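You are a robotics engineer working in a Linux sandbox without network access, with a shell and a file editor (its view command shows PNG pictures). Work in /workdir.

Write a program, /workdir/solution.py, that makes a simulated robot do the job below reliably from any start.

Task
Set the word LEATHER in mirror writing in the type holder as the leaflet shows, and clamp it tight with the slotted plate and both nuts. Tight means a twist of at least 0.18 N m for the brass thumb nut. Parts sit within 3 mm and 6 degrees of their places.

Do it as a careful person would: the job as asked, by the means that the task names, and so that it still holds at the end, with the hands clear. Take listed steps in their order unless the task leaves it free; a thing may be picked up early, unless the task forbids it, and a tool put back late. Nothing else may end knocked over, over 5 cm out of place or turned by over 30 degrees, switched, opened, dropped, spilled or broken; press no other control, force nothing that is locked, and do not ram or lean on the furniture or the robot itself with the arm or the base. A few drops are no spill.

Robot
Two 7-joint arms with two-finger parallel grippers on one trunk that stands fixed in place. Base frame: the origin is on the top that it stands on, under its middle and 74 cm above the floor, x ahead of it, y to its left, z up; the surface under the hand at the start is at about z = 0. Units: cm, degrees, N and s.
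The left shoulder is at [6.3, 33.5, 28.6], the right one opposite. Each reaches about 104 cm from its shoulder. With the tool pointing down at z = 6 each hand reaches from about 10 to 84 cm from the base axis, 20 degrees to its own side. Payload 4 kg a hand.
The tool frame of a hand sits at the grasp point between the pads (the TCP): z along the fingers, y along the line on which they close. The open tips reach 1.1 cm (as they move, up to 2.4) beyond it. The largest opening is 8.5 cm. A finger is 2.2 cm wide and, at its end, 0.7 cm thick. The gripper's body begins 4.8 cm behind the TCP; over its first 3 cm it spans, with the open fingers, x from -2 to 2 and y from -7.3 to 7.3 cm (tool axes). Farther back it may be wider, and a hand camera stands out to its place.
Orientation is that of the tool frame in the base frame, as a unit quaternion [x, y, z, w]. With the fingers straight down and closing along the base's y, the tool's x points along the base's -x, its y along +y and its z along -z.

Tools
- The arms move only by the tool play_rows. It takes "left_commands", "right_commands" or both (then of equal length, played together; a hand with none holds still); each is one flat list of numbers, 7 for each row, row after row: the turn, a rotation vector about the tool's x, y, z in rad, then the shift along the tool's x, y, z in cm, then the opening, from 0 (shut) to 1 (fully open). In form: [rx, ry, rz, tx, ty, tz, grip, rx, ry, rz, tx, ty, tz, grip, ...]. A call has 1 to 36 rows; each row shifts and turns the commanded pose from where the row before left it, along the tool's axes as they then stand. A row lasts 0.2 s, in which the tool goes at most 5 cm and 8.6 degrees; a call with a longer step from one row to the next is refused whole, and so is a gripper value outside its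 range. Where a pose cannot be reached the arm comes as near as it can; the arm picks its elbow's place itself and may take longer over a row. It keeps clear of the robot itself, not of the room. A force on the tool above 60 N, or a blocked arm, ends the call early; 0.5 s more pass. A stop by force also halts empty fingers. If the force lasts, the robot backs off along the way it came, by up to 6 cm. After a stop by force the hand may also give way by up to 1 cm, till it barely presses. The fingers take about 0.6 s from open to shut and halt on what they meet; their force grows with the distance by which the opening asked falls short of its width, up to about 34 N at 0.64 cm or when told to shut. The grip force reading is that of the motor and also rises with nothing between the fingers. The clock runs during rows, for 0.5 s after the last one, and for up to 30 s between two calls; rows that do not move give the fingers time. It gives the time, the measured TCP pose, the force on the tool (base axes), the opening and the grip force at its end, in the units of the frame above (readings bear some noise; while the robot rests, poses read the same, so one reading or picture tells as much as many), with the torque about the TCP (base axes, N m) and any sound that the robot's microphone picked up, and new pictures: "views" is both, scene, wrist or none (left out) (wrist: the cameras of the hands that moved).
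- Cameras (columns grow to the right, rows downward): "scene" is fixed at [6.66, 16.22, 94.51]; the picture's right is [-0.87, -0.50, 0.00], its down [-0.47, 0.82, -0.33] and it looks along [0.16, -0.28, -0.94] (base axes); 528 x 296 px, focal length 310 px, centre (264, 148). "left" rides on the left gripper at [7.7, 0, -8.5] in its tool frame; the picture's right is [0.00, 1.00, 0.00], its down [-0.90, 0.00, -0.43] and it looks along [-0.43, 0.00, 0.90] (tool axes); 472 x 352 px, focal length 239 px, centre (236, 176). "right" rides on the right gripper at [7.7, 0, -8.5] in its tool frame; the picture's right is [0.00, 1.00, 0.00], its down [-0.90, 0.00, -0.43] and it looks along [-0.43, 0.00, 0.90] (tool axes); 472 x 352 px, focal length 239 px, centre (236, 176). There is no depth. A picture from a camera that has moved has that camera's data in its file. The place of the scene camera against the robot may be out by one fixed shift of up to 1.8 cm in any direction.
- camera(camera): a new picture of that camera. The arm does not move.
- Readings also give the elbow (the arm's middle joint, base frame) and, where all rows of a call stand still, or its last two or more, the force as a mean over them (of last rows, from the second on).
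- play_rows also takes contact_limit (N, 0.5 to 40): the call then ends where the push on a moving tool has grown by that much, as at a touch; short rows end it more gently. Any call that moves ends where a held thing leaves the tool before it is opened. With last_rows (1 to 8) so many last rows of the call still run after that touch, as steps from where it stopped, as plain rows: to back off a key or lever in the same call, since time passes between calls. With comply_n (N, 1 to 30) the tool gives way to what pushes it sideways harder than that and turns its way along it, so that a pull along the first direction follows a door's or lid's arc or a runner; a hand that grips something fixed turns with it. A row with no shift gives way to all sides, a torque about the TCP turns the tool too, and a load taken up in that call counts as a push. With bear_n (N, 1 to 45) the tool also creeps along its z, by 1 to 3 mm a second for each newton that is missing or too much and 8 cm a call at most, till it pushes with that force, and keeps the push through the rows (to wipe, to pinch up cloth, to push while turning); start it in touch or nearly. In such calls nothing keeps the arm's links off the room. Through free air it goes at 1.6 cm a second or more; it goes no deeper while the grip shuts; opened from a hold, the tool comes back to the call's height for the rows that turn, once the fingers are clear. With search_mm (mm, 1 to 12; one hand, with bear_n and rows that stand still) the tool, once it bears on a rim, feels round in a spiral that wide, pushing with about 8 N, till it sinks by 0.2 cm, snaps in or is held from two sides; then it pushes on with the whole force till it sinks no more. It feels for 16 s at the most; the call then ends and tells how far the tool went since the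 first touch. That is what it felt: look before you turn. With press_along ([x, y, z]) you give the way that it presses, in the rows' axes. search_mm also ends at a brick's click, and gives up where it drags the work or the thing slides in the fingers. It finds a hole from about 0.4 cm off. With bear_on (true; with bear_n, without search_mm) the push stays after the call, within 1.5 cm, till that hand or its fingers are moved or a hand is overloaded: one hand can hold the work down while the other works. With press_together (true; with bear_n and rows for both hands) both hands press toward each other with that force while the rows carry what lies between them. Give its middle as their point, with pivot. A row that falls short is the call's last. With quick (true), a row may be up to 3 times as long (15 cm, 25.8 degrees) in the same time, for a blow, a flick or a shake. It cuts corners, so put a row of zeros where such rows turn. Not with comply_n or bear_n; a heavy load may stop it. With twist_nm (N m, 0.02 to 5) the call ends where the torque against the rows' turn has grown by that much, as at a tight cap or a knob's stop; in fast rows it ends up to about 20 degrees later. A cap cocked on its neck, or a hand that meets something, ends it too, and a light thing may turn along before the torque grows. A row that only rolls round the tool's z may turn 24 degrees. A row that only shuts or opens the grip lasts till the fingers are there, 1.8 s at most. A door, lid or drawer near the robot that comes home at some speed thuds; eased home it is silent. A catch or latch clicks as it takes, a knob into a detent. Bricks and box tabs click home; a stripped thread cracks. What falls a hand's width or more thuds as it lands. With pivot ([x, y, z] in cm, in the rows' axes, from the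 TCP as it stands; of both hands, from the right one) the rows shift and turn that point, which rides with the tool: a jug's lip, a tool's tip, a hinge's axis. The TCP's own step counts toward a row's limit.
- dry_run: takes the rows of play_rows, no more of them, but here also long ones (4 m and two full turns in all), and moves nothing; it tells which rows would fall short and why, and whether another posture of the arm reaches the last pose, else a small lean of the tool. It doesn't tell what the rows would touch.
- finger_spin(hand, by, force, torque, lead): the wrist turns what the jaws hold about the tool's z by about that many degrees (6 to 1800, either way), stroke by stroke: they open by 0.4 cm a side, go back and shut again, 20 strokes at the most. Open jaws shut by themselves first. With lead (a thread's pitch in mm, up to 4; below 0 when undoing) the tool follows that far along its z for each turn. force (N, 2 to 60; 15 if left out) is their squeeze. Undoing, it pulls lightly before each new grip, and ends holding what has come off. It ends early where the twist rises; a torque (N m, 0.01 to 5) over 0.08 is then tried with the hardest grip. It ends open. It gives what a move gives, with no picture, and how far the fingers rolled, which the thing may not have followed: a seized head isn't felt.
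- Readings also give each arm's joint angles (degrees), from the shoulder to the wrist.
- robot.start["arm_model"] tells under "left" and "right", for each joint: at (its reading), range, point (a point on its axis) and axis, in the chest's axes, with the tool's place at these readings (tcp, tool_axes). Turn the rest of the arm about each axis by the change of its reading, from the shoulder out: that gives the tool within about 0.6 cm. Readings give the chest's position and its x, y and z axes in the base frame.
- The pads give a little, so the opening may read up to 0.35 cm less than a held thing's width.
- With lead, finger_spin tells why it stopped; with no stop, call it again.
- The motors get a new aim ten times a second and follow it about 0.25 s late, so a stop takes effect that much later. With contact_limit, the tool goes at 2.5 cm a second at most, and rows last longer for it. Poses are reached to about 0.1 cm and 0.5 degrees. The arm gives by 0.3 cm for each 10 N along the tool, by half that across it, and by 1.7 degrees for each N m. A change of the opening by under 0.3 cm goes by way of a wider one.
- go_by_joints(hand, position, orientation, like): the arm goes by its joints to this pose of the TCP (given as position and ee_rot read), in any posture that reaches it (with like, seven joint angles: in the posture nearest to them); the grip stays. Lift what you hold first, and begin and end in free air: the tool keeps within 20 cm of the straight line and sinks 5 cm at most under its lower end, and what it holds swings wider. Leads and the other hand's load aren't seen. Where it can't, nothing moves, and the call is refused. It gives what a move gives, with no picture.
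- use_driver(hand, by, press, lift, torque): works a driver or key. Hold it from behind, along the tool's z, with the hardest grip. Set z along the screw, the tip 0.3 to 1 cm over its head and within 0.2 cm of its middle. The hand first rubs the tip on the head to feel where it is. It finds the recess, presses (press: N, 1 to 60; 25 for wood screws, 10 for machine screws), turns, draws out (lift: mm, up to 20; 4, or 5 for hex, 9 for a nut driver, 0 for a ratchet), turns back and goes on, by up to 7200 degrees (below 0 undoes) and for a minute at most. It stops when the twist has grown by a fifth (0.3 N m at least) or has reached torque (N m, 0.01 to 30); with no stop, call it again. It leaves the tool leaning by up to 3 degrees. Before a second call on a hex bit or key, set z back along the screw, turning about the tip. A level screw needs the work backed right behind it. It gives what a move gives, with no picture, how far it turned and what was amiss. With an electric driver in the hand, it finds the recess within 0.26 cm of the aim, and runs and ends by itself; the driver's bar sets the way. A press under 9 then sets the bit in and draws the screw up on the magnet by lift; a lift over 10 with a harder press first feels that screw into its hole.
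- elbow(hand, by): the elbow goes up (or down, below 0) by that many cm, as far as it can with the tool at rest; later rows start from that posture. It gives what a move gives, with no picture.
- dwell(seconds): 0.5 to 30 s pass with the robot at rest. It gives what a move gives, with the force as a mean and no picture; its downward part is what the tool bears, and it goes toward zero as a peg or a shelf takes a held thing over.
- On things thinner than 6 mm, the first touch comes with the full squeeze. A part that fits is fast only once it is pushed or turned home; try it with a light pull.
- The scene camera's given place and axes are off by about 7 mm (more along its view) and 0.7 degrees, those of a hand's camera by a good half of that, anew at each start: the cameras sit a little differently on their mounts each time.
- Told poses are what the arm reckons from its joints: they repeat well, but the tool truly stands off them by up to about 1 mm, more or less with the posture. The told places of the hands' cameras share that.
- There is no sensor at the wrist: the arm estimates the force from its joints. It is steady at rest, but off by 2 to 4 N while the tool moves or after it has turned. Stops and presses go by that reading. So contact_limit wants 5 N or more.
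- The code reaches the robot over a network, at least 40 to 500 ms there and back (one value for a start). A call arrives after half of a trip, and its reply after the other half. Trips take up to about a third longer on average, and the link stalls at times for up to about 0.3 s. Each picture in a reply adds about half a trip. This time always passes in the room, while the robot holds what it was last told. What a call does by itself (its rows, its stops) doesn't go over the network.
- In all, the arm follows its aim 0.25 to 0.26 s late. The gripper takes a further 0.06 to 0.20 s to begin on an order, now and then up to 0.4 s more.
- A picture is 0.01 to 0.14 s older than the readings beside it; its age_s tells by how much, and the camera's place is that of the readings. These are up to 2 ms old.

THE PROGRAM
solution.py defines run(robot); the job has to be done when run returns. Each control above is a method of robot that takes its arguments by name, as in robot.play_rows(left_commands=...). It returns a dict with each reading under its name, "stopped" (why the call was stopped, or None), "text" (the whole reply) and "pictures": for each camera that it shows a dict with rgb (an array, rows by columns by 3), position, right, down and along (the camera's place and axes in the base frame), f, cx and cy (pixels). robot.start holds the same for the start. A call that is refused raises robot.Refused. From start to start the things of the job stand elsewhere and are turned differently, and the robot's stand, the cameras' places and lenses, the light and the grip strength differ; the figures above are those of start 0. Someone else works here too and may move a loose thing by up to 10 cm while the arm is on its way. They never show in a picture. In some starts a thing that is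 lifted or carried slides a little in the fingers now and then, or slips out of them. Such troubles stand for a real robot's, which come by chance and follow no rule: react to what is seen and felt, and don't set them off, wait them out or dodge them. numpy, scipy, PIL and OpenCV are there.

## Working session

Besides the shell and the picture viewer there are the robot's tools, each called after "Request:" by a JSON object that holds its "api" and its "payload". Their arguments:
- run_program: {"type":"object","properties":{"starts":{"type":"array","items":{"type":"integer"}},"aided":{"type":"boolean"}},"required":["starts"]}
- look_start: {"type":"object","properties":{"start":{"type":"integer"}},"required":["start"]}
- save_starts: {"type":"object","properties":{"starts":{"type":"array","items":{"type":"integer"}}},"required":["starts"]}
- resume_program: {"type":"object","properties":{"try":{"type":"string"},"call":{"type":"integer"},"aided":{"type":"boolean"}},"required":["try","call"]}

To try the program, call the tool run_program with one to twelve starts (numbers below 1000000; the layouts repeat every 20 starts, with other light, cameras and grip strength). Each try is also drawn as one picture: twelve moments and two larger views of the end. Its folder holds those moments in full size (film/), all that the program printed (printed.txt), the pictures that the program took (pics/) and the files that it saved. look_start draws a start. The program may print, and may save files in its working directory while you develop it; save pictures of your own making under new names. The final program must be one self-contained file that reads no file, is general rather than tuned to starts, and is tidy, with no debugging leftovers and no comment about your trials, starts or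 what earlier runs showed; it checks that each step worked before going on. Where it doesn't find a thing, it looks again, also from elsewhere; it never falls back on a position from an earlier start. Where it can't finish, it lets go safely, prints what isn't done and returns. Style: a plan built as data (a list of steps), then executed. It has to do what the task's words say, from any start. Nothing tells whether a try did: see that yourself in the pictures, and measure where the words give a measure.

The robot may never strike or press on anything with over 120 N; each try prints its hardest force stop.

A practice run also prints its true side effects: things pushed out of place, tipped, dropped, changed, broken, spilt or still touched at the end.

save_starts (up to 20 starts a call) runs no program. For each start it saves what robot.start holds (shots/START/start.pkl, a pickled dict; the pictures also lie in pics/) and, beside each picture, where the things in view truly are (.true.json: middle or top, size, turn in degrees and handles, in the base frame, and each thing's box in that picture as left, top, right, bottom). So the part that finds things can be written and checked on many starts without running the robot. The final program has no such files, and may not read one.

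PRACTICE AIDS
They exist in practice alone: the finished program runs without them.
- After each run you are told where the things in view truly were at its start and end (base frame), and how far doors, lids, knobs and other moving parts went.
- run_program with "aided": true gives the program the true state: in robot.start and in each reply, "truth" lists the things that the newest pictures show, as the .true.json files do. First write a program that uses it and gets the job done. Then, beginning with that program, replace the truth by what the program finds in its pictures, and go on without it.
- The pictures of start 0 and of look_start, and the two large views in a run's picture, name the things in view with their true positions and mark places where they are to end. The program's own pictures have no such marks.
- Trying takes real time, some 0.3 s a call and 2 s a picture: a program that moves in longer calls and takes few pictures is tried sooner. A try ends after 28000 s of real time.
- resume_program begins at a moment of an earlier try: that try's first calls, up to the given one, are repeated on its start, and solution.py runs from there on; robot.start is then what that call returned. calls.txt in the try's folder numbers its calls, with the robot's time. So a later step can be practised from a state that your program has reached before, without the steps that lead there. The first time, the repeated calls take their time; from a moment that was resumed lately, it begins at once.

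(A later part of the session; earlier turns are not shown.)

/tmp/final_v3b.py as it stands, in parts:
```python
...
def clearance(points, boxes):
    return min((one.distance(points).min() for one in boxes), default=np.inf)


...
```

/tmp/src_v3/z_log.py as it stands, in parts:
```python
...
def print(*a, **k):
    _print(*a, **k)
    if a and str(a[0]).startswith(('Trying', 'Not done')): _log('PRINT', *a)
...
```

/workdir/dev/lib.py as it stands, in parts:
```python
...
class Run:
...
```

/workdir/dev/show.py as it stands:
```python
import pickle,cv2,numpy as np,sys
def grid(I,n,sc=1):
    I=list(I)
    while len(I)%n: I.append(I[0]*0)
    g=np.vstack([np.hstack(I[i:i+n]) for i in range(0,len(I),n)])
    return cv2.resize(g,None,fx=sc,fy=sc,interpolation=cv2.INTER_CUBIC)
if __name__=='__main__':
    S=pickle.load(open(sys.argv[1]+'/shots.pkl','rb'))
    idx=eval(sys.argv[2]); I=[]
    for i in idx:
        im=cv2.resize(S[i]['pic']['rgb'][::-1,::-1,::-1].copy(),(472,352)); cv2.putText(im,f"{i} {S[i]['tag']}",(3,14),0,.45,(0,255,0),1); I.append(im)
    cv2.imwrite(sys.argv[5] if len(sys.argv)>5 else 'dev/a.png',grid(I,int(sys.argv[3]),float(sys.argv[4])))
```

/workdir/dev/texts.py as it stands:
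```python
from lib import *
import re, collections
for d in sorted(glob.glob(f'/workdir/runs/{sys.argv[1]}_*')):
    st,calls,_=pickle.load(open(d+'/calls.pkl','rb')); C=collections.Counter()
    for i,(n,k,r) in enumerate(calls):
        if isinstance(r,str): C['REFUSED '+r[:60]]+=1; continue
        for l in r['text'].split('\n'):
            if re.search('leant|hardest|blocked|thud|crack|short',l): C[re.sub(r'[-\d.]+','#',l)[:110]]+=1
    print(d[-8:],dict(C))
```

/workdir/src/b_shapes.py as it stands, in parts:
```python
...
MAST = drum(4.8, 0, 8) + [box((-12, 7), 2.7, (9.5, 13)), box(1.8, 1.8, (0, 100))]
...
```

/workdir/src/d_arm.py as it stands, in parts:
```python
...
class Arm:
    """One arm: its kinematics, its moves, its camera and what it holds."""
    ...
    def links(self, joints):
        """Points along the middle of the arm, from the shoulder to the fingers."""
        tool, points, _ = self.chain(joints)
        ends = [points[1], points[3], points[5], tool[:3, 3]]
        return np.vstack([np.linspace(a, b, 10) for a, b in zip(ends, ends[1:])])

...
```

Request:
{"api": "run_program", "payload": {"starts": [247,257,258,244,246,243,259,253,242,252,248,267], "aided": true}}

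```text
start 247: the program ran to its end; ended at 1256 s after 438 calls; force stops 0; side effects: none; picture: runs/025_start247/film.png
truly, at the start (base frame, cm): letter l type middle [29.0, -16.5, 1.4], turned -132.0 degrees; letter e type middle [37.3, 30.7, 1.4], turned -138.0 degrees; letter a type middle [12.8, 1.7, 1.4], turned -11.0 degrees; letter t type middle [27.7, -11.8, 1.4], turned -40.0 degrees; letter h type middle [37.4, -11.8, 1.4], turned -54.0 degrees; letter e type middle [38.5, 17.8, 1.4], turned 9.0 degrees; letter r type middle [11.8, 7.4, 1.4], turned 90.0 degrees; slotted plate middle [25.6, 21.3, 1.7], turned -10.0 degrees; brass thumb nut middle [12.8, -12.8, 0.6], turned -8.0 degrees; brass thumb nut middle [3.6, -10.6, 0.6], turned -4.0 degrees; leaflet middle [50.9, 4.5, 13.3], turned -90.0 degrees; letter m type middle [34.2, 6.7, 2.0], turned -90.0 degrees; type board middle [31.5, 4.5, 0.5], turned -90.0 degrees; letter v type middle [28.8, 0.1, 2.0], turned -90.0 degrees; plate rest middle [25.6, 21.3, 0.7], turned -100.0 degrees
truly, at the end (base frame, cm): letter l type middle [20.0, 0.0, 3.0], turned -90.0 degrees; letter a type middle [20.0, 2.7, 3.0], turned -90.0 degrees; letter t type middle [20.0, 4.3, 3.0], turned -90.0 degrees; letter h type middle [20.0, 5.8, 3.0], turned 90.0 degrees; letter e type middle [20.0, 1.2, 3.0], turned -90.0 degrees; slotted plate middle [19.9, 4.5, 2.5], turned 90.0 degrees; brass thumb nut middle [20.0, -4.1, 3.3], turned -130.0 degrees; brass thumb nut middle [20.0, 13.1, 3.3], turned -48.0 degrees
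LEATHER is set and clamped.

start 257: the program ran to its end; ended at 1766 s after 743 calls; force stops 0; side effects: none; picture: runs/025_start257/film.png
truly, at the start (base frame, cm): letter l type middle [13.1, -2.3, 1.4], turned 32.0 degrees; letter e type middle [32.6, 21.3, 1.4], turned 63.0 degrees; letter a type middle [20.5, -24.7, 1.4], turned -135.0 degrees; letter t type middle [7.6, 10.5, 1.4], turned -11.0 degrees; letter h type middle [40.2, -15.6, 1.4], turned -17.0 degrees; letter e type middle [28.2, 29.0, 1.4], turned 119.0 degrees; letter r type middle [33.3, -10.1, 1.4], turned -127.0 degrees; slotted plate middle [17.4, 22.3, 1.7], turned 9.0 degrees; brass thumb nut middle [9.0, -14.1, 0.6], turned -114.0 degrees; brass thumb nut middle [30.2, -14.8, 0.6], turned 17.0 degrees; leaflet middle [50.9, 9.6, 13.3], turned -89.0 degrees; letter m type middle [34.2, 6.7, 2.0], turned -90.0 degrees; letter v type middle [28.8, 0.1, 2.0], turned -90.0 degrees; type board middle [31.5, 4.5, 0.5], turned -90.0 degrees
truly, at the end (base frame, cm): letter l type middle [20.0, 0.0, 3.0], turned -90.0 degrees; letter e type middle [20.0, 1.2, 3.0], turned -90.0 degrees; letter a type middle [20.0, 2.7, 3.0], turned -90.0 degrees; letter t type middle [20.0, 4.3, 3.0], turned -90.0 degrees; letter h type middle [20.0, 5.8, 3.0], turned 90.0 degrees; letter e type middle [20.0, 7.3, 3.0], turned -90.0 degrees; letter r type middle [20.0, 8.7, 3.0], turned -90.0 degrees; slotted plate middle [20.0, 4.4, 2.5], turned 90.0 degrees; brass thumb nut middle [20.0, 13.1, 3.3], turned -156.0 degrees; brass thumb nut middle [20.0, -4.1, 3.3], turned -22.0 degrees
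Trying to set the A type: the left arm did not arrive
Trying to set the H type: the H slipped out of the fingers
Trying to set the H type: the right arm was held up on its way
Trying to set the H type: the right arm was held up on its way
Trying to set the H type: the R slipped out of the fingers
Trying to set the H type: the E slipped out of the fingers
Trying to set the H type: the H slipped out of the fingers
Trying to set the R type: the R slipped out of the fingers
Trying to set the R type: the R slipped out of the fingers
Trying to set the R type: the R slipped out of the fingers
Trying to set the R type: the R slipped out of the fingers
LEATHER is set and clamped.

start 258: the program ran to its end; ended at 1408 s after 490 calls; force stops 0; side effects: none; picture: runs/025_start258/film.png
truly, at the start (base frame, cm): letter l type middle [23.8, 10.0, 1.4], turned 94.0 degrees; letter e type middle [18.1, 35.1, 1.4], turned -101.0 degrees; letter a type middle [33.8, -11.2, 1.4], turned -173.0 degrees; letter t type middle [22.0, -14.6, 1.4], turned 166.0 degrees; letter h type middle [26.1, -17.0, 1.4], turned 50.0 degrees; letter e type middle [29.6, -12.7, 1.4], turned 84.0 degrees; letter r type middle [6.6, 7.7, 1.4], turned -38.0 degrees; slotted plate middle [25.4, 23.4, 1.7], turned -17.0 degrees; brass thumb nut middle [34.6, -25.4, 0.6], turned -162.0 degrees; brass thumb nut middle [27.7, -26.7, 0.6], turned -112.0 degrees; leaflet middle [50.5, 5.6, 13.3], turned -89.0 degrees; letter m type middle [34.2, 6.7, 2.0], turned -90.0 degrees; type board middle [31.5, 4.5, 0.5], turned -90.0 degrees; letter v type middle [28.8, 0.1, 2.0], turned -90.0 degrees; plate rest middle [25.4, 23.4, 0.7], turned -107.0 degrees
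truly, at the end (base frame, cm): letter l type middle [20.0, 0.0, 3.0], turned -90.0 degrees; letter e type middle [20.0, 7.3, 3.0], turned -90.0 degrees; letter a type middle [19.9, 2.7, 3.0], turned -90.0 degrees; letter t type middle [19.9, 4.3, 3.0], turned -90.0 degrees; letter h type middle [20.0, 5.8, 3.0], turned 90.0 degrees; letter e type middle [20.0, 1.2, 3.0], turned -90.0 degrees; letter r type middle [20.0, 8.9, 3.0], turned -90.0 degrees; slotted plate middle [20.0, 4.5, 2.5], turned 90.0 degrees; brass thumb nut middle [20.0, -4.1, 3.3], turned 158.0 degrees; brass thumb nut middle [20.0, 13.1, 3.3], turned -153.0 degrees
LEATHER is set and clamped.

start 244: the program ran to its end; ended at 1166 s after 436 calls; force stops 0; side effects: none; picture: runs/025_start244/film.png
truly, at the start (base frame, cm): letter l type middle [13.9, -6.8, 1.4], turned 80.0 degrees; letter e type middle [23.2, -2.3, 1.4], turned 20.0 degrees; letter a type middle [49.3, 2.6, 1.4], turned -163.0 degrees; letter t type middle [33.4, -29.0, 1.4], turned 13.0 degrees; letter h type middle [32.8, -23.1, 1.4], turned -6.0 degrees; letter e type middle [32.9, 8.0, 0.7], turned 16.0 degrees; letter r type middle [33.9, 24.1, 1.4], turned 12.0 degrees; slotted plate middle [36.7, 14.2, 1.7], turned 1.0 degrees; brass thumb nut middle [21.5, -7.9, 0.6], turned 6.0 degrees; brass thumb nut middle [48.2, -20.6, 0.6], turned 145.0 degrees; leaflet middle [62.1, -6.6, 13.3], turned -89.0 degrees; plate rest middle [36.7, 14.2, 0.7], turned -89.0 degrees; letter v type middle [38.8, -9.9, 2.0], turned -90.0 degrees; letter m type middle [44.2, -3.3, 2.0], turned -90.0 degrees; type board middle [41.5, -5.5, 0.5], turned -90.0 degrees; white stiffener frame middle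 [34.0, 33.7, 1.5], turned 0.0 degrees
truly, at the end (base frame, cm): letter l type middle [30.0, -10.0, 3.0], turned -90.0 degrees; letter e type middle [30.0, -8.8, 3.0], turned -90.0 degrees; letter a type middle [30.0, -7.3, 3.0], turned -90.0 degrees; letter t type middle [30.0, -5.7, 3.0], turned -90.0 degrees; letter h type middle [30.0, -4.2, 3.0], turned 90.0 degrees; letter e type middle [30.0, -2.8, 3.0], turned -90.0 degrees; letter r type middle [30.0, -1.3, 3.0], turned -90.0 degrees; slotted plate middle [30.0, -5.5, 2.5], turned -90.0 degrees; brass thumb nut middle [30.0, -14.1, 3.3], turned -100.0 degrees; brass thumb nut middle [30.0, 3.1, 3.3], turned 153.0 degrees
LEATHER is set and clamped.

start 246: the program ran to its end; ended at 1271 s after 488 calls; force stops 0; side effects: none; picture: runs/025_start246/film.png
truly, at the start (base frame, cm): letter l type middle [19.5, -8.4, 1.4], turned 170.0 degrees; letter e type middle [28.6, -25.1, 1.4], turned 87.0 degrees; letter a type middle [15.7, -1.9, 1.4], turned -151.0 degrees; letter t type middle [24.8, 28.0, 1.4], turned 167.0 degrees; letter h type middle [29.9, 5.6, 1.4], turned -106.0 degrees; letter e type middle [26.5, -18.7, 1.4], turned 166.0 degrees; letter r type middle [37.0, -26.4, 1.4], turned 103.0 degrees; slotted plate middle [21.9, 16.7, 1.7], turned 8.0 degrees; brass thumb nut middle [20.7, -21.2, 0.6], turned -50.0 degrees; brass thumb nut middle [36.4, -16.5, 0.6], turned 17.0 degrees; leaflet middle [54.4, -12.7, 13.3], turned -95.0 degrees; letter m type middle [39.2, 1.7, 2.0], turned -90.0 degrees; letter v type middle [33.8, -4.9, 2.0], turned -90.0 degrees; type board middle [36.5, -0.5, 0.5], turned -90.0 degrees
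truly, at the end (base frame, cm): letter l type middle [25.0, -5.0, 3.0], turned -90.0 degrees; letter e type middle [25.0, 2.2, 3.0], turned -90.0 degrees; letter a type middle [25.0, -2.3, 3.0], turned -90.0 degrees; letter t type middle [25.0, -0.7, 3.0], turned -90.0 degrees; letter h type middle [25.0, 0.8, 3.0], turned 90.0 degrees; letter e type middle [25.0, -3.8, 3.0], turned -90.0 degrees; letter r type middle [24.9, 3.7, 3.0], turned -90.0 degrees; slotted plate middle [24.9, -0.5, 2.5], turned 90.0 degrees; brass thumb nut middle [25.0, 8.1, 3.3], turned 146.0 degrees; brass thumb nut middle [25.0, -9.1, 3.3], turned -90.0 degrees
Trying to set the E type: the E slipped out of the fingers
Trying to set the T type: the T slipped out of the fingers
Trying to lay on the slotted plate: the plate slipped out of the fingers
LEATHER is set and clamped.

start 243: the program ran to its end; ended at 1184 s after 432 calls; force stops 0; side effects: none; picture: runs/025_start243/film.png
truly, at the start (base frame, cm): letter l type middle [28.3, -13.7, 1.4], turned 95.0 degrees; letter e type middle [23.1, -5.2, 1.4], turned 87.0 degrees; letter a type middle [49.1, -8.6, 1.4], turned -174.0 degrees; letter t type middle [37.1, 18.2, 1.4], turned -108.0 degrees; letter h type middle [48.9, 15.3, 1.4], turned -5.0 degrees; letter e type middle [33.7, 13.5, 1.4], turned -3.0 degrees; letter r type middle [18.0, 4.4, 1.4], turned 15.0 degrees; slotted plate middle [37.2, 25.8, 1.7], turned -16.0 degrees; brass thumb nut middle [30.6, -19.1, 0.6], turned -123.0 degrees; brass thumb nut middle [15.1, -7.3, 0.6], turned 121.0 degrees; letter m type middle [44.2, 6.7, 2.0], turned -90.0 degrees; leaflet middle [61.8, 2.1, 13.3], turned -90.0 degrees; type board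 middle [41.5, 4.5, 0.5], turned -90.0 degrees; plate rest middle [37.2, 25.8, 0.7], turned -106.0 degrees; letter v type middle [38.8, 0.1, 2.0], turned -90.0 degrees; white stiffener frame middle [34.0, 43.7, 1.5], turned 0.0 degrees
truly, at the end (base frame, cm): letter l type middle [30.0, 0.0, 3.0], turned -90.0 degrees; letter e type middle [30.0, 1.2, 3.0], turned -90.0 degrees; letter a type middle [30.0, 2.7, 3.0], turned -90.0 degrees; letter t type middle [30.0, 4.3, 3.0], turned -90.0 degrees; letter h type middle [30.0, 5.8, 3.0], turned -90.0 degrees; letter e type middle [30.0, 7.2, 3.0], turned -90.0 degrees; letter r type middle [30.0, 8.8, 3.0], turned -90.0 degrees; slotted plate middle [30.0, 4.5, 2.5], turned -90.0 degrees; brass thumb nut middle [30.0, 13.1, 3.3], turned 70.0 degrees; brass thumb nut middle [30.0, -4.1, 3.3], turned 1.0 degrees
Trying to set the H type: the H is no longer where it was
LEATHER is set and clamped.

start 259: the program ran to its end; ended at 1231 s after 430 calls; force stops 0; side effects: none; picture: runs/025_start259/film.png
truly, at the start (base frame, cm): letter l type middle [47.6, 30.9, 1.4], turned -23.0 degrees; letter e type middle [16.8, 14.5, 1.4], turned 135.0 degrees; letter a type middle [21.7, 0.6, 1.4], turned -80.0 degrees; letter t type middle [42.8, -16.5, 1.4], turned -68.0 degrees; letter h type middle [29.5, -22.1, 1.4], turned 30.0 degrees; letter e type middle [34.9, 0.3, 1.4], turned -17.0 degrees; letter r type middle [34.2, 9.9, 1.4], turned -31.0 degrees; slotted plate middle [35.1, 24.7, 1.7], turned 4.0 degrees; brass thumb nut middle [40.9, -10.3, 0.6], turned 128.0 degrees; brass thumb nut middle [36.0, -17.4, 0.6], turned 31.0 degrees; leaflet middle [60.3, 6.0, 13.3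], turned -91.0 degrees; plate rest middle [35.1, 24.7, 0.7], turned -86.0 degrees; letter m type middle [44.2, 6.7, 2.0], turned -90.0 degrees; letter v type middle [38.8, 0.1, 2.0], turned -90.0 degrees; type board middle [41.5, 4.5, 0.5], turned -90.0 degrees; white stiffener frame middle [34.0, 43.7, 1.5], turned 0.0 degrees
truly, at the end (base frame, cm): letter l type middle [30.0, 0.0, 3.0], turned -90.0 degrees; letter e type middle [29.9, 7.3, 3.0], turned -90.0 degrees; letter a type middle [30.0, 2.7, 3.0], turned -90.0 degrees; letter t type middle [30.0, 4.3, 3.0], turned -91.0 degrees; letter h type middle [30.0, 5.8, 3.0], turned 90.0 degrees; letter e type middle [30.0, 1.2, 3.0], turned -90.0 degrees; letter r type middle [30.0, 8.9, 3.0], turned -90.0 degrees; slotted plate middle [29.9, 4.5, 2.5], turned 90.0 degrees; brass thumb nut middle [30.0, -4.1, 3.3], turned 20.0 degrees; brass thumb nut middle [30.0, 13.1, 3.3], turned -26.0 degrees
LEATHER is set and clamped.

start 253: the program ran to its end; ended at 1287 s after 401 calls; force stops 0; side effects: none; picture: runs/025_start253/film.png
truly, at the start (base frame, cm): letter l type middle [34.0, -1.2, 1.4], turned 156.0 degrees; letter e type middle [46.8, 21.5, 1.4], turned 57.0 degrees; letter a type middle [22.8, -8.7, 1.4], turned 166.0 degrees; letter t type middle [32.4, 31.2, 1.4], turned 169.0 degrees; letter h type middle [27.0, -23.6, 1.4], turned -15.0 degrees; letter e type middle [38.1, -12.5, 1.4], turned -152.0 degrees; letter r type middle [23.0, 9.9, 1.4], turned 91.0 degrees; slotted plate middle [30.7, 21.9, 1.7], turned 4.0 degrees; brass thumb nut middle [23.4, -1.8, 0.6], turned -114.0 degrees; brass thumb nut middle [29.0, -13.9, 0.6], turned -176.0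 degrees; letter m type middle [44.2, 6.7, 2.0], turned -90.0 degrees; leaflet middle [60.1, -5.5, 13.3], turned -86.0 degrees; letter v type middle [38.8, 0.1, 2.0], turned -90.0 degrees; type board middle [41.5, 4.5, 0.5], turned -90.0 degrees; plate rest middle [30.7, 21.9, 0.7], turned -86.0 degrees
truly, at the end (base frame, cm): letter e type middle [30.0, 7.4, 3.0], turned -90.0 degrees; letter a type middle [30.0, 2.8, 3.0], turned -90.0 degrees; letter t type middle [30.0, 4.4, 3.0], turned -90.0 degrees; letter h type middle [30.0, 5.9, 3.0], turned 90.0 degrees; letter r type middle [30.0, 8.8, 3.0], turned -90.0 degrees; slotted plate middle [30.0, 4.5, 2.5], turned 90.0 degrees; brass thumb nut middle [30.0, -4.1, 3.3], turned -161.0 degrees; brass thumb nut middle [30.0, 13.1, 3.3], turned 116.0 degrees
LEATHER is set and clamped.

start 242: the program ran to its end; ended at 1422 s after 451 calls; force stops 0; side effects: none; picture: runs/025_start242/film.png
truly, at the start (base frame, cm): letter l type middle [16.6, 7.5, 1.4], turned -111.0 degrees; letter e type middle [38.9, -21.5, 1.4], turned -109.0 degrees; letter a type middle [33.8, -4.6, 1.4], turned -153.0 degrees; letter t type middle [43.6, -15.6, 1.4], turned -136.0 degrees; letter h type middle [36.3, 31.6, 1.4], turned 110.0 degrees; letter e type middle [31.4, -27.2, 1.4], turned 23.0 degrees; letter r type middle [34.0, 11.2, 1.4], turned 142.0 degrees; slotted plate middle [33.6, 22.3, 1.7], turned 0.0 degrees; brass thumb nut middle [30.4, -19.4, 0.6], turned -50.0 degrees; brass thumb nut middle [21.4, -6.5, 0.6], turned 132.0 degrees; leaflet middle [59.4, -1.6, 13.3], turned -92.0 degrees; plate rest middle [33.6, 22.3, 0.7], turned -90.0 degrees; letter v type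 middle [38.8, -4.9, 2.0], turned -90.0 degrees; white stiffener frame middle [34.0, 38.7, 1.5], turned 0.0 degrees; letter m type middle [44.2, 1.7, 2.0], turned -90.0 degrees; zip rest middle [34.0, 42.0, 0.7], turned -90.0 degrees
truly, at the end (base frame, cm): letter l type middle [30.0, -5.0, 3.0], turned -90.0 degrees; letter e type middle [30.0, -3.8, 3.0], turned -90.0 degrees; letter a type middle [30.0, -2.3, 3.0], turned -90.0 degrees; letter t type middle [30.0, -0.7, 3.0], turned -90.0 degrees; letter h type middle [30.0, 0.8, 3.0], turned 90.0 degrees; letter e type middle [30.0, 2.3, 3.0], turned -90.0 degrees; letter r type middle [30.0, 3.8, 3.0], turned -90.0 degrees; slotted plate middle [30.0, -0.5, 2.5], turned -90.0 degrees; brass thumb nut middle [30.0, 8.1, 3.3], turned 149.0 degrees; brass thumb nut middle [30.0, -9.1, 3.3], turned 17.0 degrees
LEATHER is set and clamped.

start 252: the program ran to its end; ended at 1653 s after 697 calls; force stops 0; side effects: none; picture: runs/025_start252/film.png
truly, at the start (base frame, cm): letter l type middle [22.6, 18.9, 1.4], turned -176.0 degrees; letter e type middle [40.1, 32.1, 1.4], turned 150.0 degrees; letter a type middle [34.0, -0.1, 1.4], turned -102.0 degrees; letter t type middle [48.0, 15.0, 1.4], turned -112.0 degrees; letter h type middle [32.5, 16.4, 1.6], turned 121.0 degrees; letter e type middle [34.4, 6.2, 1.4], turned -56.0 degrees; letter r type middle [17.7, 6.7, 1.4], turned 91.0 degrees; slotted plate middle [35.8, 24.8, 1.7], turned -12.0 degrees; brass thumb nut middle [28.8, -20.9, 0.6], turned 86.0 degrees; brass thumb nut middle [14.2, -3.7, 0.6], turned 147.0 degrees; letter v type middle [38.8, 0.1, 2.0], turned -90.0 degrees; leaflet middle [61.5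, 7.4, 13.3], turned -88.0 degrees; letter m type middle [44.2, 6.7, 2.0], turned -90.0 degrees; type board middle [41.5, 4.5, 0.5], turned -90.0 degrees; plate rest middle [35.8, 24.8, 0.7], turned -102.0 degrees; white stiffener frame middle [34.0, 43.7, 1.5], turned 0.0 degrees
truly, at the end (base frame, cm): letter l type middle [30.0, 0.0, 3.0], turned -90.0 degrees; letter e type middle [30.0, 7.2, 3.0], turned -91.0 degrees; letter a type middle [30.0, 2.7, 3.0], turned -90.0 degrees; letter t type middle [30.0, 4.3, 3.0], turned -90.0 degrees; letter h type middle [30.0, 5.8, 3.0], turned -90.0 degrees; letter e type middle [30.0, 1.2, 3.0], turned -90.0 degrees; letter r type middle [30.0, 8.8, 3.0], turned -90.0 degrees; slotted plate middle [30.0, 4.4, 2.5], turned -90.0 degrees; brass thumb nut middle [30.0, 13.1, 3.3], turned -80.0 degrees; brass thumb nut middle [30.0, -4.1, 3.3], turned 33.0 degrees
Trying to set the L type: the L slipped out of the fingers
Trying to set the E type: there is no way to take hold of the E
Trying to set the E type: there is no way to take hold of the E
Trying to set the E type: there is no way to take hold of the nut
LEATHER is set and clamped.

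start 248: the program ran to its end; ended at 1209 s after 437 calls; force stops 0; side effects: none; picture: runs/025_start248/film.png
truly, at the start (base frame, cm): letter l type middle [34.2, 6.0, 1.4], turned 101.0 degrees; letter e type middle [25.9, 19.5, 1.4], turned 53.0 degrees; letter a type middle [48.1, -9.6, 1.4], turned -145.0 degrees; letter t type middle [40.3, -23.1, 1.4], turned 36.0 degrees; letter h type middle [18.5, -13.1, 1.4], turned -147.0 degrees; letter e type middle [28.7, -12.9, 1.4], turned -88.0 degrees; letter r type middle [24.5, -15.4, 1.4], turned 100.0 degrees; slotted plate middle [36.4, 24.8, 1.7], turned 3.0 degrees; brass thumb nut middle [46.2, -21.1, 0.6], turned -26.0 degrees; brass thumb nut middle [38.9, -10.3, 0.6], turned -149.0 degrees; leaflet middle [60.9, 4.5, 13.3], turned -90.0 degrees; letter m type middle [44.2, 6.7, 2.0], turned -90.0 degrees; type board middle [41.5, 4.5, 0.5], turned -90.0 degrees; letter v type middle [38.8, 0.1, 2.0], turned -90.0 degrees; plate rest middle [36.4, 24.8, 0.7], turned -87.0 degrees
truly, at the end (base frame, cm): letter l type middle [30.0, 0.0, 3.0], turned -90.0 degrees; letter e type middle [30.0, 7.3, 3.0], turned -90.0 degrees; letter a type middle [30.0, 2.7, 3.0], turned -90.0 degrees; letter t type middle [29.9, 4.3, 3.0], turned -90.0 degrees; letter h type middle [30.0, 5.8, 3.0], turned -90.0 degrees; letter e type middle [30.0, 1.2, 3.0], turned -90.0 degrees; letter r type middle [30.0, 8.8, 3.0], turned -90.0 degrees; slotted plate middle [30.0, 4.5, 2.5], turned -90.0 degrees; brass thumb nut middle [30.0, 13.1, 3.3], turned 169.0 degrees; brass thumb nut middle [30.0, -4.1, 3.3], turned 58.0 degrees
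LEATHER is set and clamped.

start 267: the program ran to its end; ended at 1559 s after 500 calls; force stops 0; side effects: none; picture: runs/025_start267/film.png
truly, at the start (base frame, cm): letter l type middle [29.0, -16.5, 1.4], turned -132.0 degrees; letter e type middle [37.3, 30.7, 1.4], turned -138.0 degrees; letter a type middle [12.8, 1.7, 1.4], turned -11.0 degrees; letter t type middle [27.7, -11.8, 1.4], turned -40.0 degrees; letter h type middle [37.4, -11.8, 1.4], turned -54.0 degrees; letter e type middle [38.5, 17.8, 1.4], turned 9.0 degrees; letter r type middle [11.8, 7.4, 1.4], turned 90.0 degrees; slotted plate middle [25.6, 21.3, 1.7], turned -10.0 degrees; leaflet middle [50.9, 4.5, 13.3], turned -90.0 degrees; type board middle [31.5, 4.5, 0.5], turned -90.0 degrees; plate rest middle [25.6, 21.3, 0.7], turned -100.0 degrees
truly, at the end (base frame, cm): letter l type middle [20.0, 0.0, 3.0], turned -90.0 degrees; letter a type middle [20.0, 2.7, 3.0], turned -90.0 degrees; letter e type middle [20.0, 1.2, 3.0], turned -90.0 degrees; slotted plate middle [20.0, 4.5, 2.5], turned 90.0 degrees; brass thumb nut middle [20.0, -4.1, 3.3], turned -168.0 degrees; brass thumb nut middle [20.0, 13.1, 3.3], turned -65.0 degrees
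Trying to set the T type: the T slipped out of the fingers
Trying to start the left nut: the nut slipped out of the fingers
LEATHER is set and clamped.
```

```bash
cd /workdir/dev; python texts.py 025; grep -n -B7 -A3 "did not arrive\|held up" ../runs/025_start257/log.txt | cut -c1-260 | head -90
```

```text
start242 {}
start243 {}
start244 {'REFUSED it found no way there; nothing moved': 5}
start246 {}
start247 {}
start248 {}
start252 {}
start253 {}
start257 {'left hand out of reach, approached as far as the arm can: row # (row #: the arm would meet the other arm; shor': 1, 'REFUSED it found no way there; nothing moved': 3, 'the right upper arm leant on something, up to # N': 5, 'hardest press of base, trunk or arm so far: # N': 491, 'stopped (right hand): the arm was blocked (upper arm on something outside); the commanded pose is now the meas': 2}
start258 {}
start259 {}
start267 {}
58-108 in_seat  Seat(E 3.27) [V105 V107] -> E<3.26 0.03 1.52 y-0.2> (0.1s)
59-108 STEP set the A type t 225.30
60-112  settled  [V109 V111] A<20.50 -24.71 0.00 y-134.7> -> A<20.51 -24.71 0.00 y-134.7> (0.1s)
61-112  settled  [V109 V111] A<20.38 -24.55 -0.46 y-134.5> -> A<20.51 -24.71 0.00 y-134.7> (0.1s)
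62-112 examine  A<20.50 -24.71 0.00 y-134.7> -> A<20.51 -24.71 0.00 y-134.7> (0.4s)
63-112 plan_move  A<20.51 -24.71 0.00 y-134.7> Seat(A 1.76) -> [left Grasp(<-0.40 0.00 3.57 y180.0v> w1.8 o3.4 c0.81) <1.76 0.00 1.60 y0.0> True] (0.2s)
64-112 > pick  A<20.51 -24.71 0.00 y-134.7> Grasp(<-0.40 0.00 3.57 y180.0v> w1.8 o3.4 c0.81)
65:114  TROUBLE pick the left arm did not arrive (0.2s)
66:114 PRINT Trying to set the A type: the left arm did not arrive
67-119  settled  [V116 V118] A<20.51 -24.71 0.00 y-134.7> -> A<20.50 -24.70 0.00 y-134.9> (0.1s)
68-119  settled  [V116 V118] A<20.40 -24.57 -0.37 y-134.7> -> A<20.50 -24.70 0.00 y-134.9> (0.1s)
69-119 examine  A<20.51 -24.71 0.00 y-134.7> -> A<20.50 -24.70 0.00 y-134.9> (0.4s)
--
131-239 plan_move  R<34.98 -19.25 0.75 y90.0 t86.8> Seat(H -1.31) -> [right Grasp(<-2.30 0.00 3.27 y180.0 t55.0v> w1.8 o3.4 c2.02) <36.10 -23.53 0.00 y-54.9> False] (0.8s)
132-239 > pick  R<34.98 -19.25 0.75 y90.0 t86.8> Grasp(<-2.30 0.00 3.27 y180.0 t55.0v> w1.8 o3.4 c2.02)
133-243     truth h typ[35.7, -18.3, 0.8]-133.0/90
134-247 > set_down  <36.10 -23.53 0.00 y-54.9>
135-247  route  [37.3, -17.1, 5.2] [34.8, -21.6, 3.3] -> [] (0.1s)
136-248  REFUSED go_by_joints [34.8, -21.6, 12.3] [0.4, 0.8, -0.2, 0.4] [65.9, 40.6, 0.0, 125.2, 52.1, 63.1, 13.7] it found no way there; nothing moved
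137-250  go_by_joints {'hand': 'right'} [34.9, -17.9, 13.2] [-1.5, -0.6, 0.1] 1.84 [the right upper arm leant on something, up to 57 N hardest press of base, trunk or arm so far: 45 N stops so far: 1 stopped (right hand): the arm was blocked (upper arm on some
138:252  TROUBLE set_down the right arm was held up on its way (0.3s)
139:252 PRINT Trying to set the H type: the right arm was held up on its way
140-252 > set_down  <36.12 -19.53 0.00 y-34.8>
141-252  route  [37.3, -17.0, 16.3] [34.2, -18.2, 3.3] -> [] (0.1s)
142-252  go_by_joints {'hand': 'right'} [35.4, -17.8, 10.0] [-0.7, -1.9, -2.1] 1.84 [the right upper arm leant on something, up to 33 N hardest press of base, trunk or arm so far: 45 N stops so far: 2 stopped (right hand): the arm was blocked (upper arm on som
143:254  TROUBLE set_down the right arm was held up on its way (0.2s)
144:254 PRINT Trying to set the H type: the right arm was held up on its way
145-254 > set_down  <34.10 -23.52 0.00 y-54.8>
146-254  route  [37.3, -17.0, 16.2] [32.8, -21.6, 3.3] -> [] (0.1s)
147-254  REFUSED go_by_joints [32.8, -21.6, 8.8] [0.4, 0.8, -0.2, 0.4] [69.0, 46.2, 0.0, 126.6, 52.3, 59.2, 7.0] it found no way there; nothing moved
```

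```bash
cd /workdir/dev; grep -n "STEP\|PRINT\|examine\|plan_move\|fit_fallen\|stock" ../runs/025_start252/log.txt | cut -c1-230 | head -70
```

```text
1:  0 STEP raise both arms t 0.00
2:  2 STEP survey the table t 8.00
9: 20 stock [?<32.48 16.20 0.00 y0.0> ?<47.90 15.04 0.00 y0.0> ?<14.49 -3.52 0.00 y0.0> ?<28.97 -20.63 0.00 y0.0> plate<35.84 24.79 1.12 y168.4> ?<40.17 31.83 0.00 y0.0> ?<34.47 46.53 0.00 y0.0> ?<41.80 3.12 0.70 y0.0> L<22.63 18.
10: 20 STEP set the L type t 68.40
13: 35 examine  L<22.63 18.79 -0.00 y-175.9> -> L<22.61 18.99 0.00 y-176.3> (1.1s)
14: 35 plan_move  L<22.61 18.99 0.00 y-176.3> Seat(L 4.53) -> [right Grasp(<-0.65 0.00 3.57 y0.0v> w1.8 o3.4 c1.03) <4.53 0.00 1.60 y0.0> True] (0.2s)
23: 45 PRINT Trying to set the L type: the L slipped out of the fingers
24: 52 stock [?<32.48 16.20 0.00 y0.0> ?<47.90 15.04 0.00 y0.0> ?<14.49 -3.52 0.00 y0.0> ?<28.97 -20.63 0.00 y0.0> plate<35.84 24.79 1.12 y168.4> ?<40.17 31.83 0.00 y0.0> ?<34.47 46.53 0.00 y0.0> ?<41.80 3.12 0.70 y0.0> V<38.90 0.
26: 56 examine  L<23.63 13.62 -0.06 y61.6> -> L<23.61 13.63 0.00 y61.6> (0.3s)
27: 56 plan_move  L<23.61 13.63 0.00 y61.6> Seat(L 4.53) -> [right Grasp(<-0.65 0.00 3.57 y0.0v> w1.8 o3.4 c1.03) <4.53 0.00 1.60 y0.0> True] (0.2s)
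40: 79 examine  L<30.00 0.09 1.60 y-89.8> -> L<30.04 0.14 1.55 y-89.7> (0.4s)
44: 79 STEP set the E type t 201.80
46: 83 examine  E<34.45 6.10 -0.02 y-56.4> -> E<34.38 6.29 0.00 y-56.4> (0.6s)
47: 83 plan_move  E<34.38 6.29 0.00 y-56.4> Seat(E 3.27) -> [right Grasp(<-0.00 0.90 4.08 y90.0v> w1.3 o2.9 c1.25) <38.08 -15.35 0.00 y-56.4> False] (1.3s)
55:105 examine  E<38.08 -15.35 0.00 y-56.4> -> E<38.08 -15.22 0.00 y-56.3> (0.4s)
56:105 plan_move  E<38.08 -15.22 0.00 y-56.3> Seat(E 3.27) -> [right Grasp(<-0.60 0.00 3.57 y0.0v> w1.8 o3.4 c0.98) <3.27 0.00 1.60 y0.0> True] (0.2s)
67:131 examine  E<30.00 1.29 1.60 y-89.8> -> E<30.02 1.34 1.48 y-89.2> (0.5s)
71:131 STEP set the A type t 289.60
75:135 examine  A<34.10 -0.20 -0.01 y-102.3> -> A<34.04 -0.04 0.00 y-102.1> (0.6s)
76:135 plan_move  A<34.04 -0.04 0.00 y-102.1> Seat(A 1.76) -> [right Grasp(<-0.00 0.35 3.57 y90.0v> w1.7 o3.3 c0.89) <36.08 -15.36 0.00 y-102.1> False] (1.1s)
84:154 examine  A<36.08 -15.36 0.00 y-102.1> -> A<36.08 -15.30 0.00 y-102.4> (0.4s)
85:154 plan_move  A<36.08 -15.30 0.00 y-102.4> Seat(A 1.76) -> [right Grasp(<-0.40 0.00 3.57 y180.0v> w1.8 o3.4 c0.81) <1.76 0.00 1.60 y0.0> True] (0.2s)
96:180 examine  A<30.01 2.84 1.60 y-89.7> -> A<29.96 2.85 1.54 y-89.9> (0.5s)
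100:180 STEP set the T type t 368.70
102:184 examine  ?<36.92 2.94 0.70 y0.0> -> None (1.0s)
104:194  fit_fallen [V185 V191 V193] [42.3, 2.4, 0.7] [T H E R plate nut nut]  -> None (0.5s)
105:194 examine  ?<41.80 3.12 0.70 y0.0> -> !<42.09 2.41 0.70 y0.0> (3.3s)
107:198 examine  T<47.99 15.17 -0.03 y-111.4> -> T<47.98 15.13 0.00 y-111.7> (0.5s)
108:198 plan_move  T<47.98 15.13 0.00 y-111.7> Seat(T 0.20) -> [right Grasp(<0.00 0.00 4.08 y-90.0v> w1.4 o3.0 c0.73) <40.08 -15.34 0.00 y-131.7> False] (0.3s)
115:223 examine  T<40.08 -15.34 0.00 y-131.7> -> T<40.07 -15.31 0.00 y-131.8> (0.4s)
116:223 plan_move  T<40.07 -15.31 0.00 y-131.8> Seat(T 0.20) -> [right Grasp(<-0.55 0.00 3.57 y0.0v> w1.8 o3.4 c0.93) <0.20 0.00 1.60 y0.0> True] (0.2s)
127:249 examine  T<29.97 4.41 1.60 y-89.8> -> T<29.98 4.47 1.57 y-90.1> (0.2s)
131:249 STEP set the H type t 490.30
133:253 examine  H<32.67 16.49 -0.01 y-58.3> -> H<32.74 16.47 0.00 y-59.6> (0.5s)
134:253 plan_move  H<32.74 16.47 0.00 y-59.6> Seat(H -1.31) -> [right Grasp(<-0.00 0.35 3.57 y90.0v> w1.6 o3.2 c1.00) <20.00 0.57 0.00 y-59.6> False] (0.9s)
141:274 examine  H<20.00 0.57 0.00 y-59.6> -> H<19.82 0.57 0.00 y120.9> (0.5s)
142:274 plan_move  H<19.82 0.57 0.00 y120.9> Seat(H -1.31) -> [right Grasp(<-0.45 0.00 3.57 y180.0v> w1.8 o3.4 c0.85) <-1.31 0.00 1.60 y0.0> True] (0.3s)
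153:298 examine  H<30.00 5.91 1.60 y-89.8> -> H<29.96 5.96 1.53 y-89.0> (0.8s)
157:298 STEP set the E type t 578.80
160:310  fit_fallen [V299 V307 V309] [37.7, 6.5, 0.3] [E R plate nut nut]  -> E<39.86 6.65 0.76 y174.0 t90.0> (0.4s)
161:310 examine  ?<36.91 6.35 0.70 y0.0> -> E<39.86 6.65 0.76 y174.0 t90.0> (3.0s)
162:310 plan_move  E<39.86 6.65 0.76 y174.0 t90.0> Seat(E -2.77) -> None (2.4s)
163:310 PRINT Trying to set the E type: there is no way to take hold of the E
165:314 examine  E<39.86 6.65 0.76 y174.0 t90.0> -> None (0.9s)
167:324  fit_fallen [V315 V321 V323] [42.1, 3.0, 1.8] [E R plate nut nut]  -> None (0.5s)
168:324 examine  ?<41.44 4.42 0.70 y0.0> -> !<41.63 3.15 0.70 y0.0> (3.2s)
169:328 examine  ?<41.11 11.10 0.70 y0.0> -> None (0.7s)
170:332 examine  ?<43.93 13.66 0.70 y0.0> -> None (0.4s)
171:344  fit_fallen [V333 V341 V343] [37.7, 11.3, 0.7] [E R plate nut nut]  -> None (0.5s)
172:344 examine  ?<37.74 10.65 0.70 y0.0> -> !<37.30 12.06 0.70 y0.0> (2.8s)
173:348 examine  ?<39.54 20.46 0.00 y0.0> -> None (0.4s)
174:352 examine  ?<41.43 10.99 0.70 y0.0> -> None (0.7s)
176:362  fit_fallen [V353 V359 V361] [42.4, 2.5, 1.3] [E R plate nut nut]  -> None (0.4s)
177:362 examine  ?<41.22 4.26 0.70 y0.0> -> !<42.36 2.23 0.70 y0.0> (3.4s)
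178:372 examine  ?<43.51 10.11 0.70 y0.0> -> !<41.28 11.47 0.70 y0.0> (2.6s)
180:376 examine  ?<37.91 8.45 0.70 y0.0> -> None (0.6s)
181:380 examine  ?<37.88 3.72 0.70 y0.0> -> None (0.7s)
183:390  fit_fallen [V381 V387 V389] [42.3, 2.0, 1.2] [E R plate nut nut]  -> None (0.4s)
184:390 examine  ?<43.17 0.77 0.70 y0.0> -> !<42.24 1.99 0.70 y0.0> (2.2s)
185:394 examine  ?<45.75 -2.70 0.70 y0.0> -> None (0.3s)
187:404  fit_fallen [V395 V401 V403] [43.0, -5.5, -0.2] [E R plate nut nut]  -> E<44.65 -5.48 0.65 y180.0 t90.0> (0.4s)
188:404 examine  ?<42.13 -5.20 0.70 y0.0> -> E<44.65 -5.48 0.65 y180.0 t90.0> (1.2s)
189:404 plan_move  E<44.65 -5.48 0.65 y180.0 t90.0> Seat(E -2.77) -> None (1.2s)
190:404 PRINT Trying to set the E type: there is no way to take hold of the E
191:414  fit_fallen [V405 V411 V413] [42.7, -5.2, 0.5] [E R plate nut nut]  -> nut<42.73 -5.21 0.15 y180.0> (0.5s)
192:414 examine  E<44.65 -5.48 0.65 y180.0 t90.0> -> nut<42.73 -5.21 0.15 y180.0> (1.5s)
193:414 plan_move  nut<42.73 -5.21 0.15 y180.0> Seat(E -2.77) -> None (1.5s)
194:414 PRINT Trying to set the E type: there is no way to take hold of the nut
195:418 examine  nut<42.73 -5.21 0.15 y180.0> -> None (0.3s)
197:428 examine  ?<42.47 0.45 0.70 y0.0> -> !<42.34 1.52 0.70 y0.0> (1.7s)
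```

```bash
cd /workdir/dev; python - <<'EOF'
from lib import *
r=Run('025_start257')
class R: start=r.start
arm=Arm(R,'right')
for i in [113,114]+list(range(244,260)):
    n,k,rep=r.calls[i]
    if isinstance(rep,str): print(i,n,'REFUSED',np.round(k['like']),rep[:200]); continue
    h=k.get('hand') or ('left' if 'left_commands' in k else 'right')
    print(i,n,h,np.round(k.get('like',[])),'->',rep[h+'_joint angles'],'elbow',rep[h+'_elbow'],'tcp',rep[h+'_position'],[l for l in rep['text'].split('\n') if 'leant' in l or 'reach' in l or 'posture' in l])
    if 'leant' in rep['text']:
        L=arm.links(np.array(rep['right_joint angles'])); print('  links',L[[0,9,19,29]].round(1).tolist(),'mast',clearance(L[:20],MAST)); L=arm.links(np.array(k['like'])); print('  goal ',L[[0,9,19,29]].round(1).tolist(),'mast',clearance(L[:20],MAST))
print(r.start['pictures']['scene']['position'], r.holder['right'][:3,3])
EOF
ls ../runs/025_start257/film
```

```text
113 play_rows left [] -> [79.7, 43.9, -1.1, 73.8, 0.7, 62.4, 9.2] elbow [11.71, 4.39, 58.91] tcp [15.49, -23.19, 13.38] ['left hand out of reach, approached as far as the arm can: row 2 (row 2: the arm would meet the other arm; short by 0.4 cm and 0.0 degrees)']
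114 go_by_joints left [71. 49.  0. 69.  0. 63. 19.] -> [69.9, 48.7, -1.7, 68.5, 1.3, 63.0, 18.4] elbow [17.41, 3.51, 56.39] tcp [25.51, -23.22, 11.12] []
244 play_rows right [] -> [5.2, 62.0, -46.1, 92.3, 38.1, 79.2, 160.0] elbow [42.8, -30.4, 48.81] tcp [37.14, -17.17, 3.13] []
245 play_rows right [] -> [5.2, 62.0, -46.2, 92.2, 38.0, 79.2, 160.1] elbow [42.8, -30.4, 48.81] tcp [37.15, -17.17, 3.13] []
246 play_rows right [] -> [4.7, 60.0, -47.2, 92.0, 36.8, 81.1, 160.6] elbow [42.08, -30.69, 50.0] tcp [37.16, -17.17, 5.13] []
247 play_rows right [] -> [3.3, 53.4, -50.6, 90.0, 32.4, 88.6, 162.6] elbow [39.51, -31.81, 54.12] tcp [37.16, -17.1, 12.21] []
248 go_by_joints REFUSED [ 66.  41.   0. 125.  52.  63.  14.] it found no way there; nothing moved
249 play_rows right [] -> [2.6, 49.9, -52.4, 88.0, 30.1, 93.1, 163.8] elbow [37.89, -32.3, 56.1] tcp [37.12, -17.13, 16.18] []
250 go_by_joints right [ 66.  34.   0. 124.  50.  68.  20.] -> [-12.5, 34.6, -53.1, 113.6, 26.3, 56.2, 145.9] elbow [28.7, -38.91, 63.5] tcp [34.9, -17.91, 13.17] ['the right upper arm leant on something, up to 57 N']
  links [[5.9, -33.5, 28.6], [28.8, -38.8, 63.5], [40.3, -17.4, 43.6], [34.9, -17.8, 13.1]] mast 31.962436542956862
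  goal  [[6.5, -33.2, 28.6], [16.2, -11.5, 63.3], [20.2, -0.9, 34.0], [34.8, -21.6, 16.3]] mast 16.90218506310343
251 go_by_joints right [  3.  50. -52.  88.  30.  93. 164.] -> [2.7, 49.7, -51.9, 87.7, 29.8, 93.1, 164.5] elbow [37.8, -32.29, 56.21] tcp [37.31, -17.05, 16.3] ['the right upper arm leant on something, up to 28 N']
  links [[6.0, -33.5, 28.6], [37.8, -32.3, 56.2], [49.7, -6.5, 42.6], [37.3, -17.1, 16.3]] mast 31.99411447171997
  goal  [[6.0, -33.5, 28.6], [37.9, -32.3, 56.1], [49.6, -6.5, 42.5], [37.1, -17.1, 16.2]] mast 31.994024543416632
252 go_by_joints right [ 76.  46.   0. 134.  69.  55.   0.] -> [-11.2, 40.7, -53.6, 114.0, 33.5, 54.8, 142.2] elbow [32.41, -39.0, 60.81] tcp [35.42, -17.77, 9.95] ['the right upper arm leant on something, up to 33 N']
  links [[5.9, -33.5, 28.6], [32.4, -39.0, 60.8], [41.0, -16.8, 40.3], [35.4, -17.8, 9.9]] mast 31.966539074230106
  goal  [[6.5, -33.1, 28.6], [14.0, -3.9, 57.9], [13.4, -3.7, 26.5], [34.2, -18.2, 8.8]] mast 11.7854350951108
253 go_by_joints right [  3.  50. -52.  88.  30.  93. 164.] -> [2.4, 50.4, -53.2, 87.6, 30.6, 93.7, 163.6] elbow [38.1, -32.51, 55.81] tcp [37.31, -17.03, 16.25] ['the right upper arm leant on something, up to 28 N']
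  links [[6.0, -33.5, 28.6], [38.1, -32.4, 55.8], [49.7, -6.4, 42.5], [37.3, -17.0, 16.2]] mast 31.993839913918418
  goal  [[6.0, -33.5, 28.6], [37.8, -32.3, 56.2], [49.7, -6.5, 42.6], [37.3, -17.1, 16.3]] mast 31.99411447171997
254 go_by_joints REFUSED [ 69.  46.   0. 127.  52.  59.   7.] it found no way there; nothing moved
255 go_by_joints REFUSED [ 69.  44.   0. 127.  52.  60.   8.] it found no way there; nothing moved
256 go_by_joints right [ 69.  40.   0. 127.  50.  63.  12.] -> [33.8, 19.9, -18.1, 141.8, 70.1, 30.1, 39.4] elbow [18.0, -25.59, 68.19] tcp [33.11, -19.63, 10.36] ['the right upper arm leant on something, up to 22 N']
  links [[6.3, -33.4, 28.6], [18.1, -25.6, 68.2], [21.7, -15.2, 38.7], [33.1, -19.6, 10.3]] mast 23.943054012232977
  goal  [[6.5, -33.2, 28.6], [16.3, -7.7, 60.6], [18.2, -0.9, 30.0], [32.8, -21.6, 12.3]] mast 15.532141275207971
257 play_rows right [] -> [33.8, 19.9, -18.1, 141.8, 70.1, 30.1, 39.4] elbow [18.0, -25.59, 68.19] tcp [33.12, -19.63, 10.37] []
258 play_rows right [] -> [28.9, 13.0, -22.8, 138.7, 54.7, 34.0, 56.8] elbow [14.39, -29.0, 69.6] tcp [33.11, -19.53, 13.95] []
259 go_by_joints right [ 15.  13.   0. 119.   0.  48. 160.] -> [14.3, 12.9, -0.8, 119.1, 0.6, 48.1, 159.2] elbow [15.2, -31.2, 69.61] tcp [37.63, -24.58, 17.63] []
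[ 0.72 13.28 95.68] [20.23  4.55  0.  ]
00_0s.png
01_60s.png
02_94s.png
03_152s.png
04_247s.png
05_383s.png
06_537s.png
07_758s.png
08_943s.png
09_1183s.png
10_1413s.png
11_1766s.png
```

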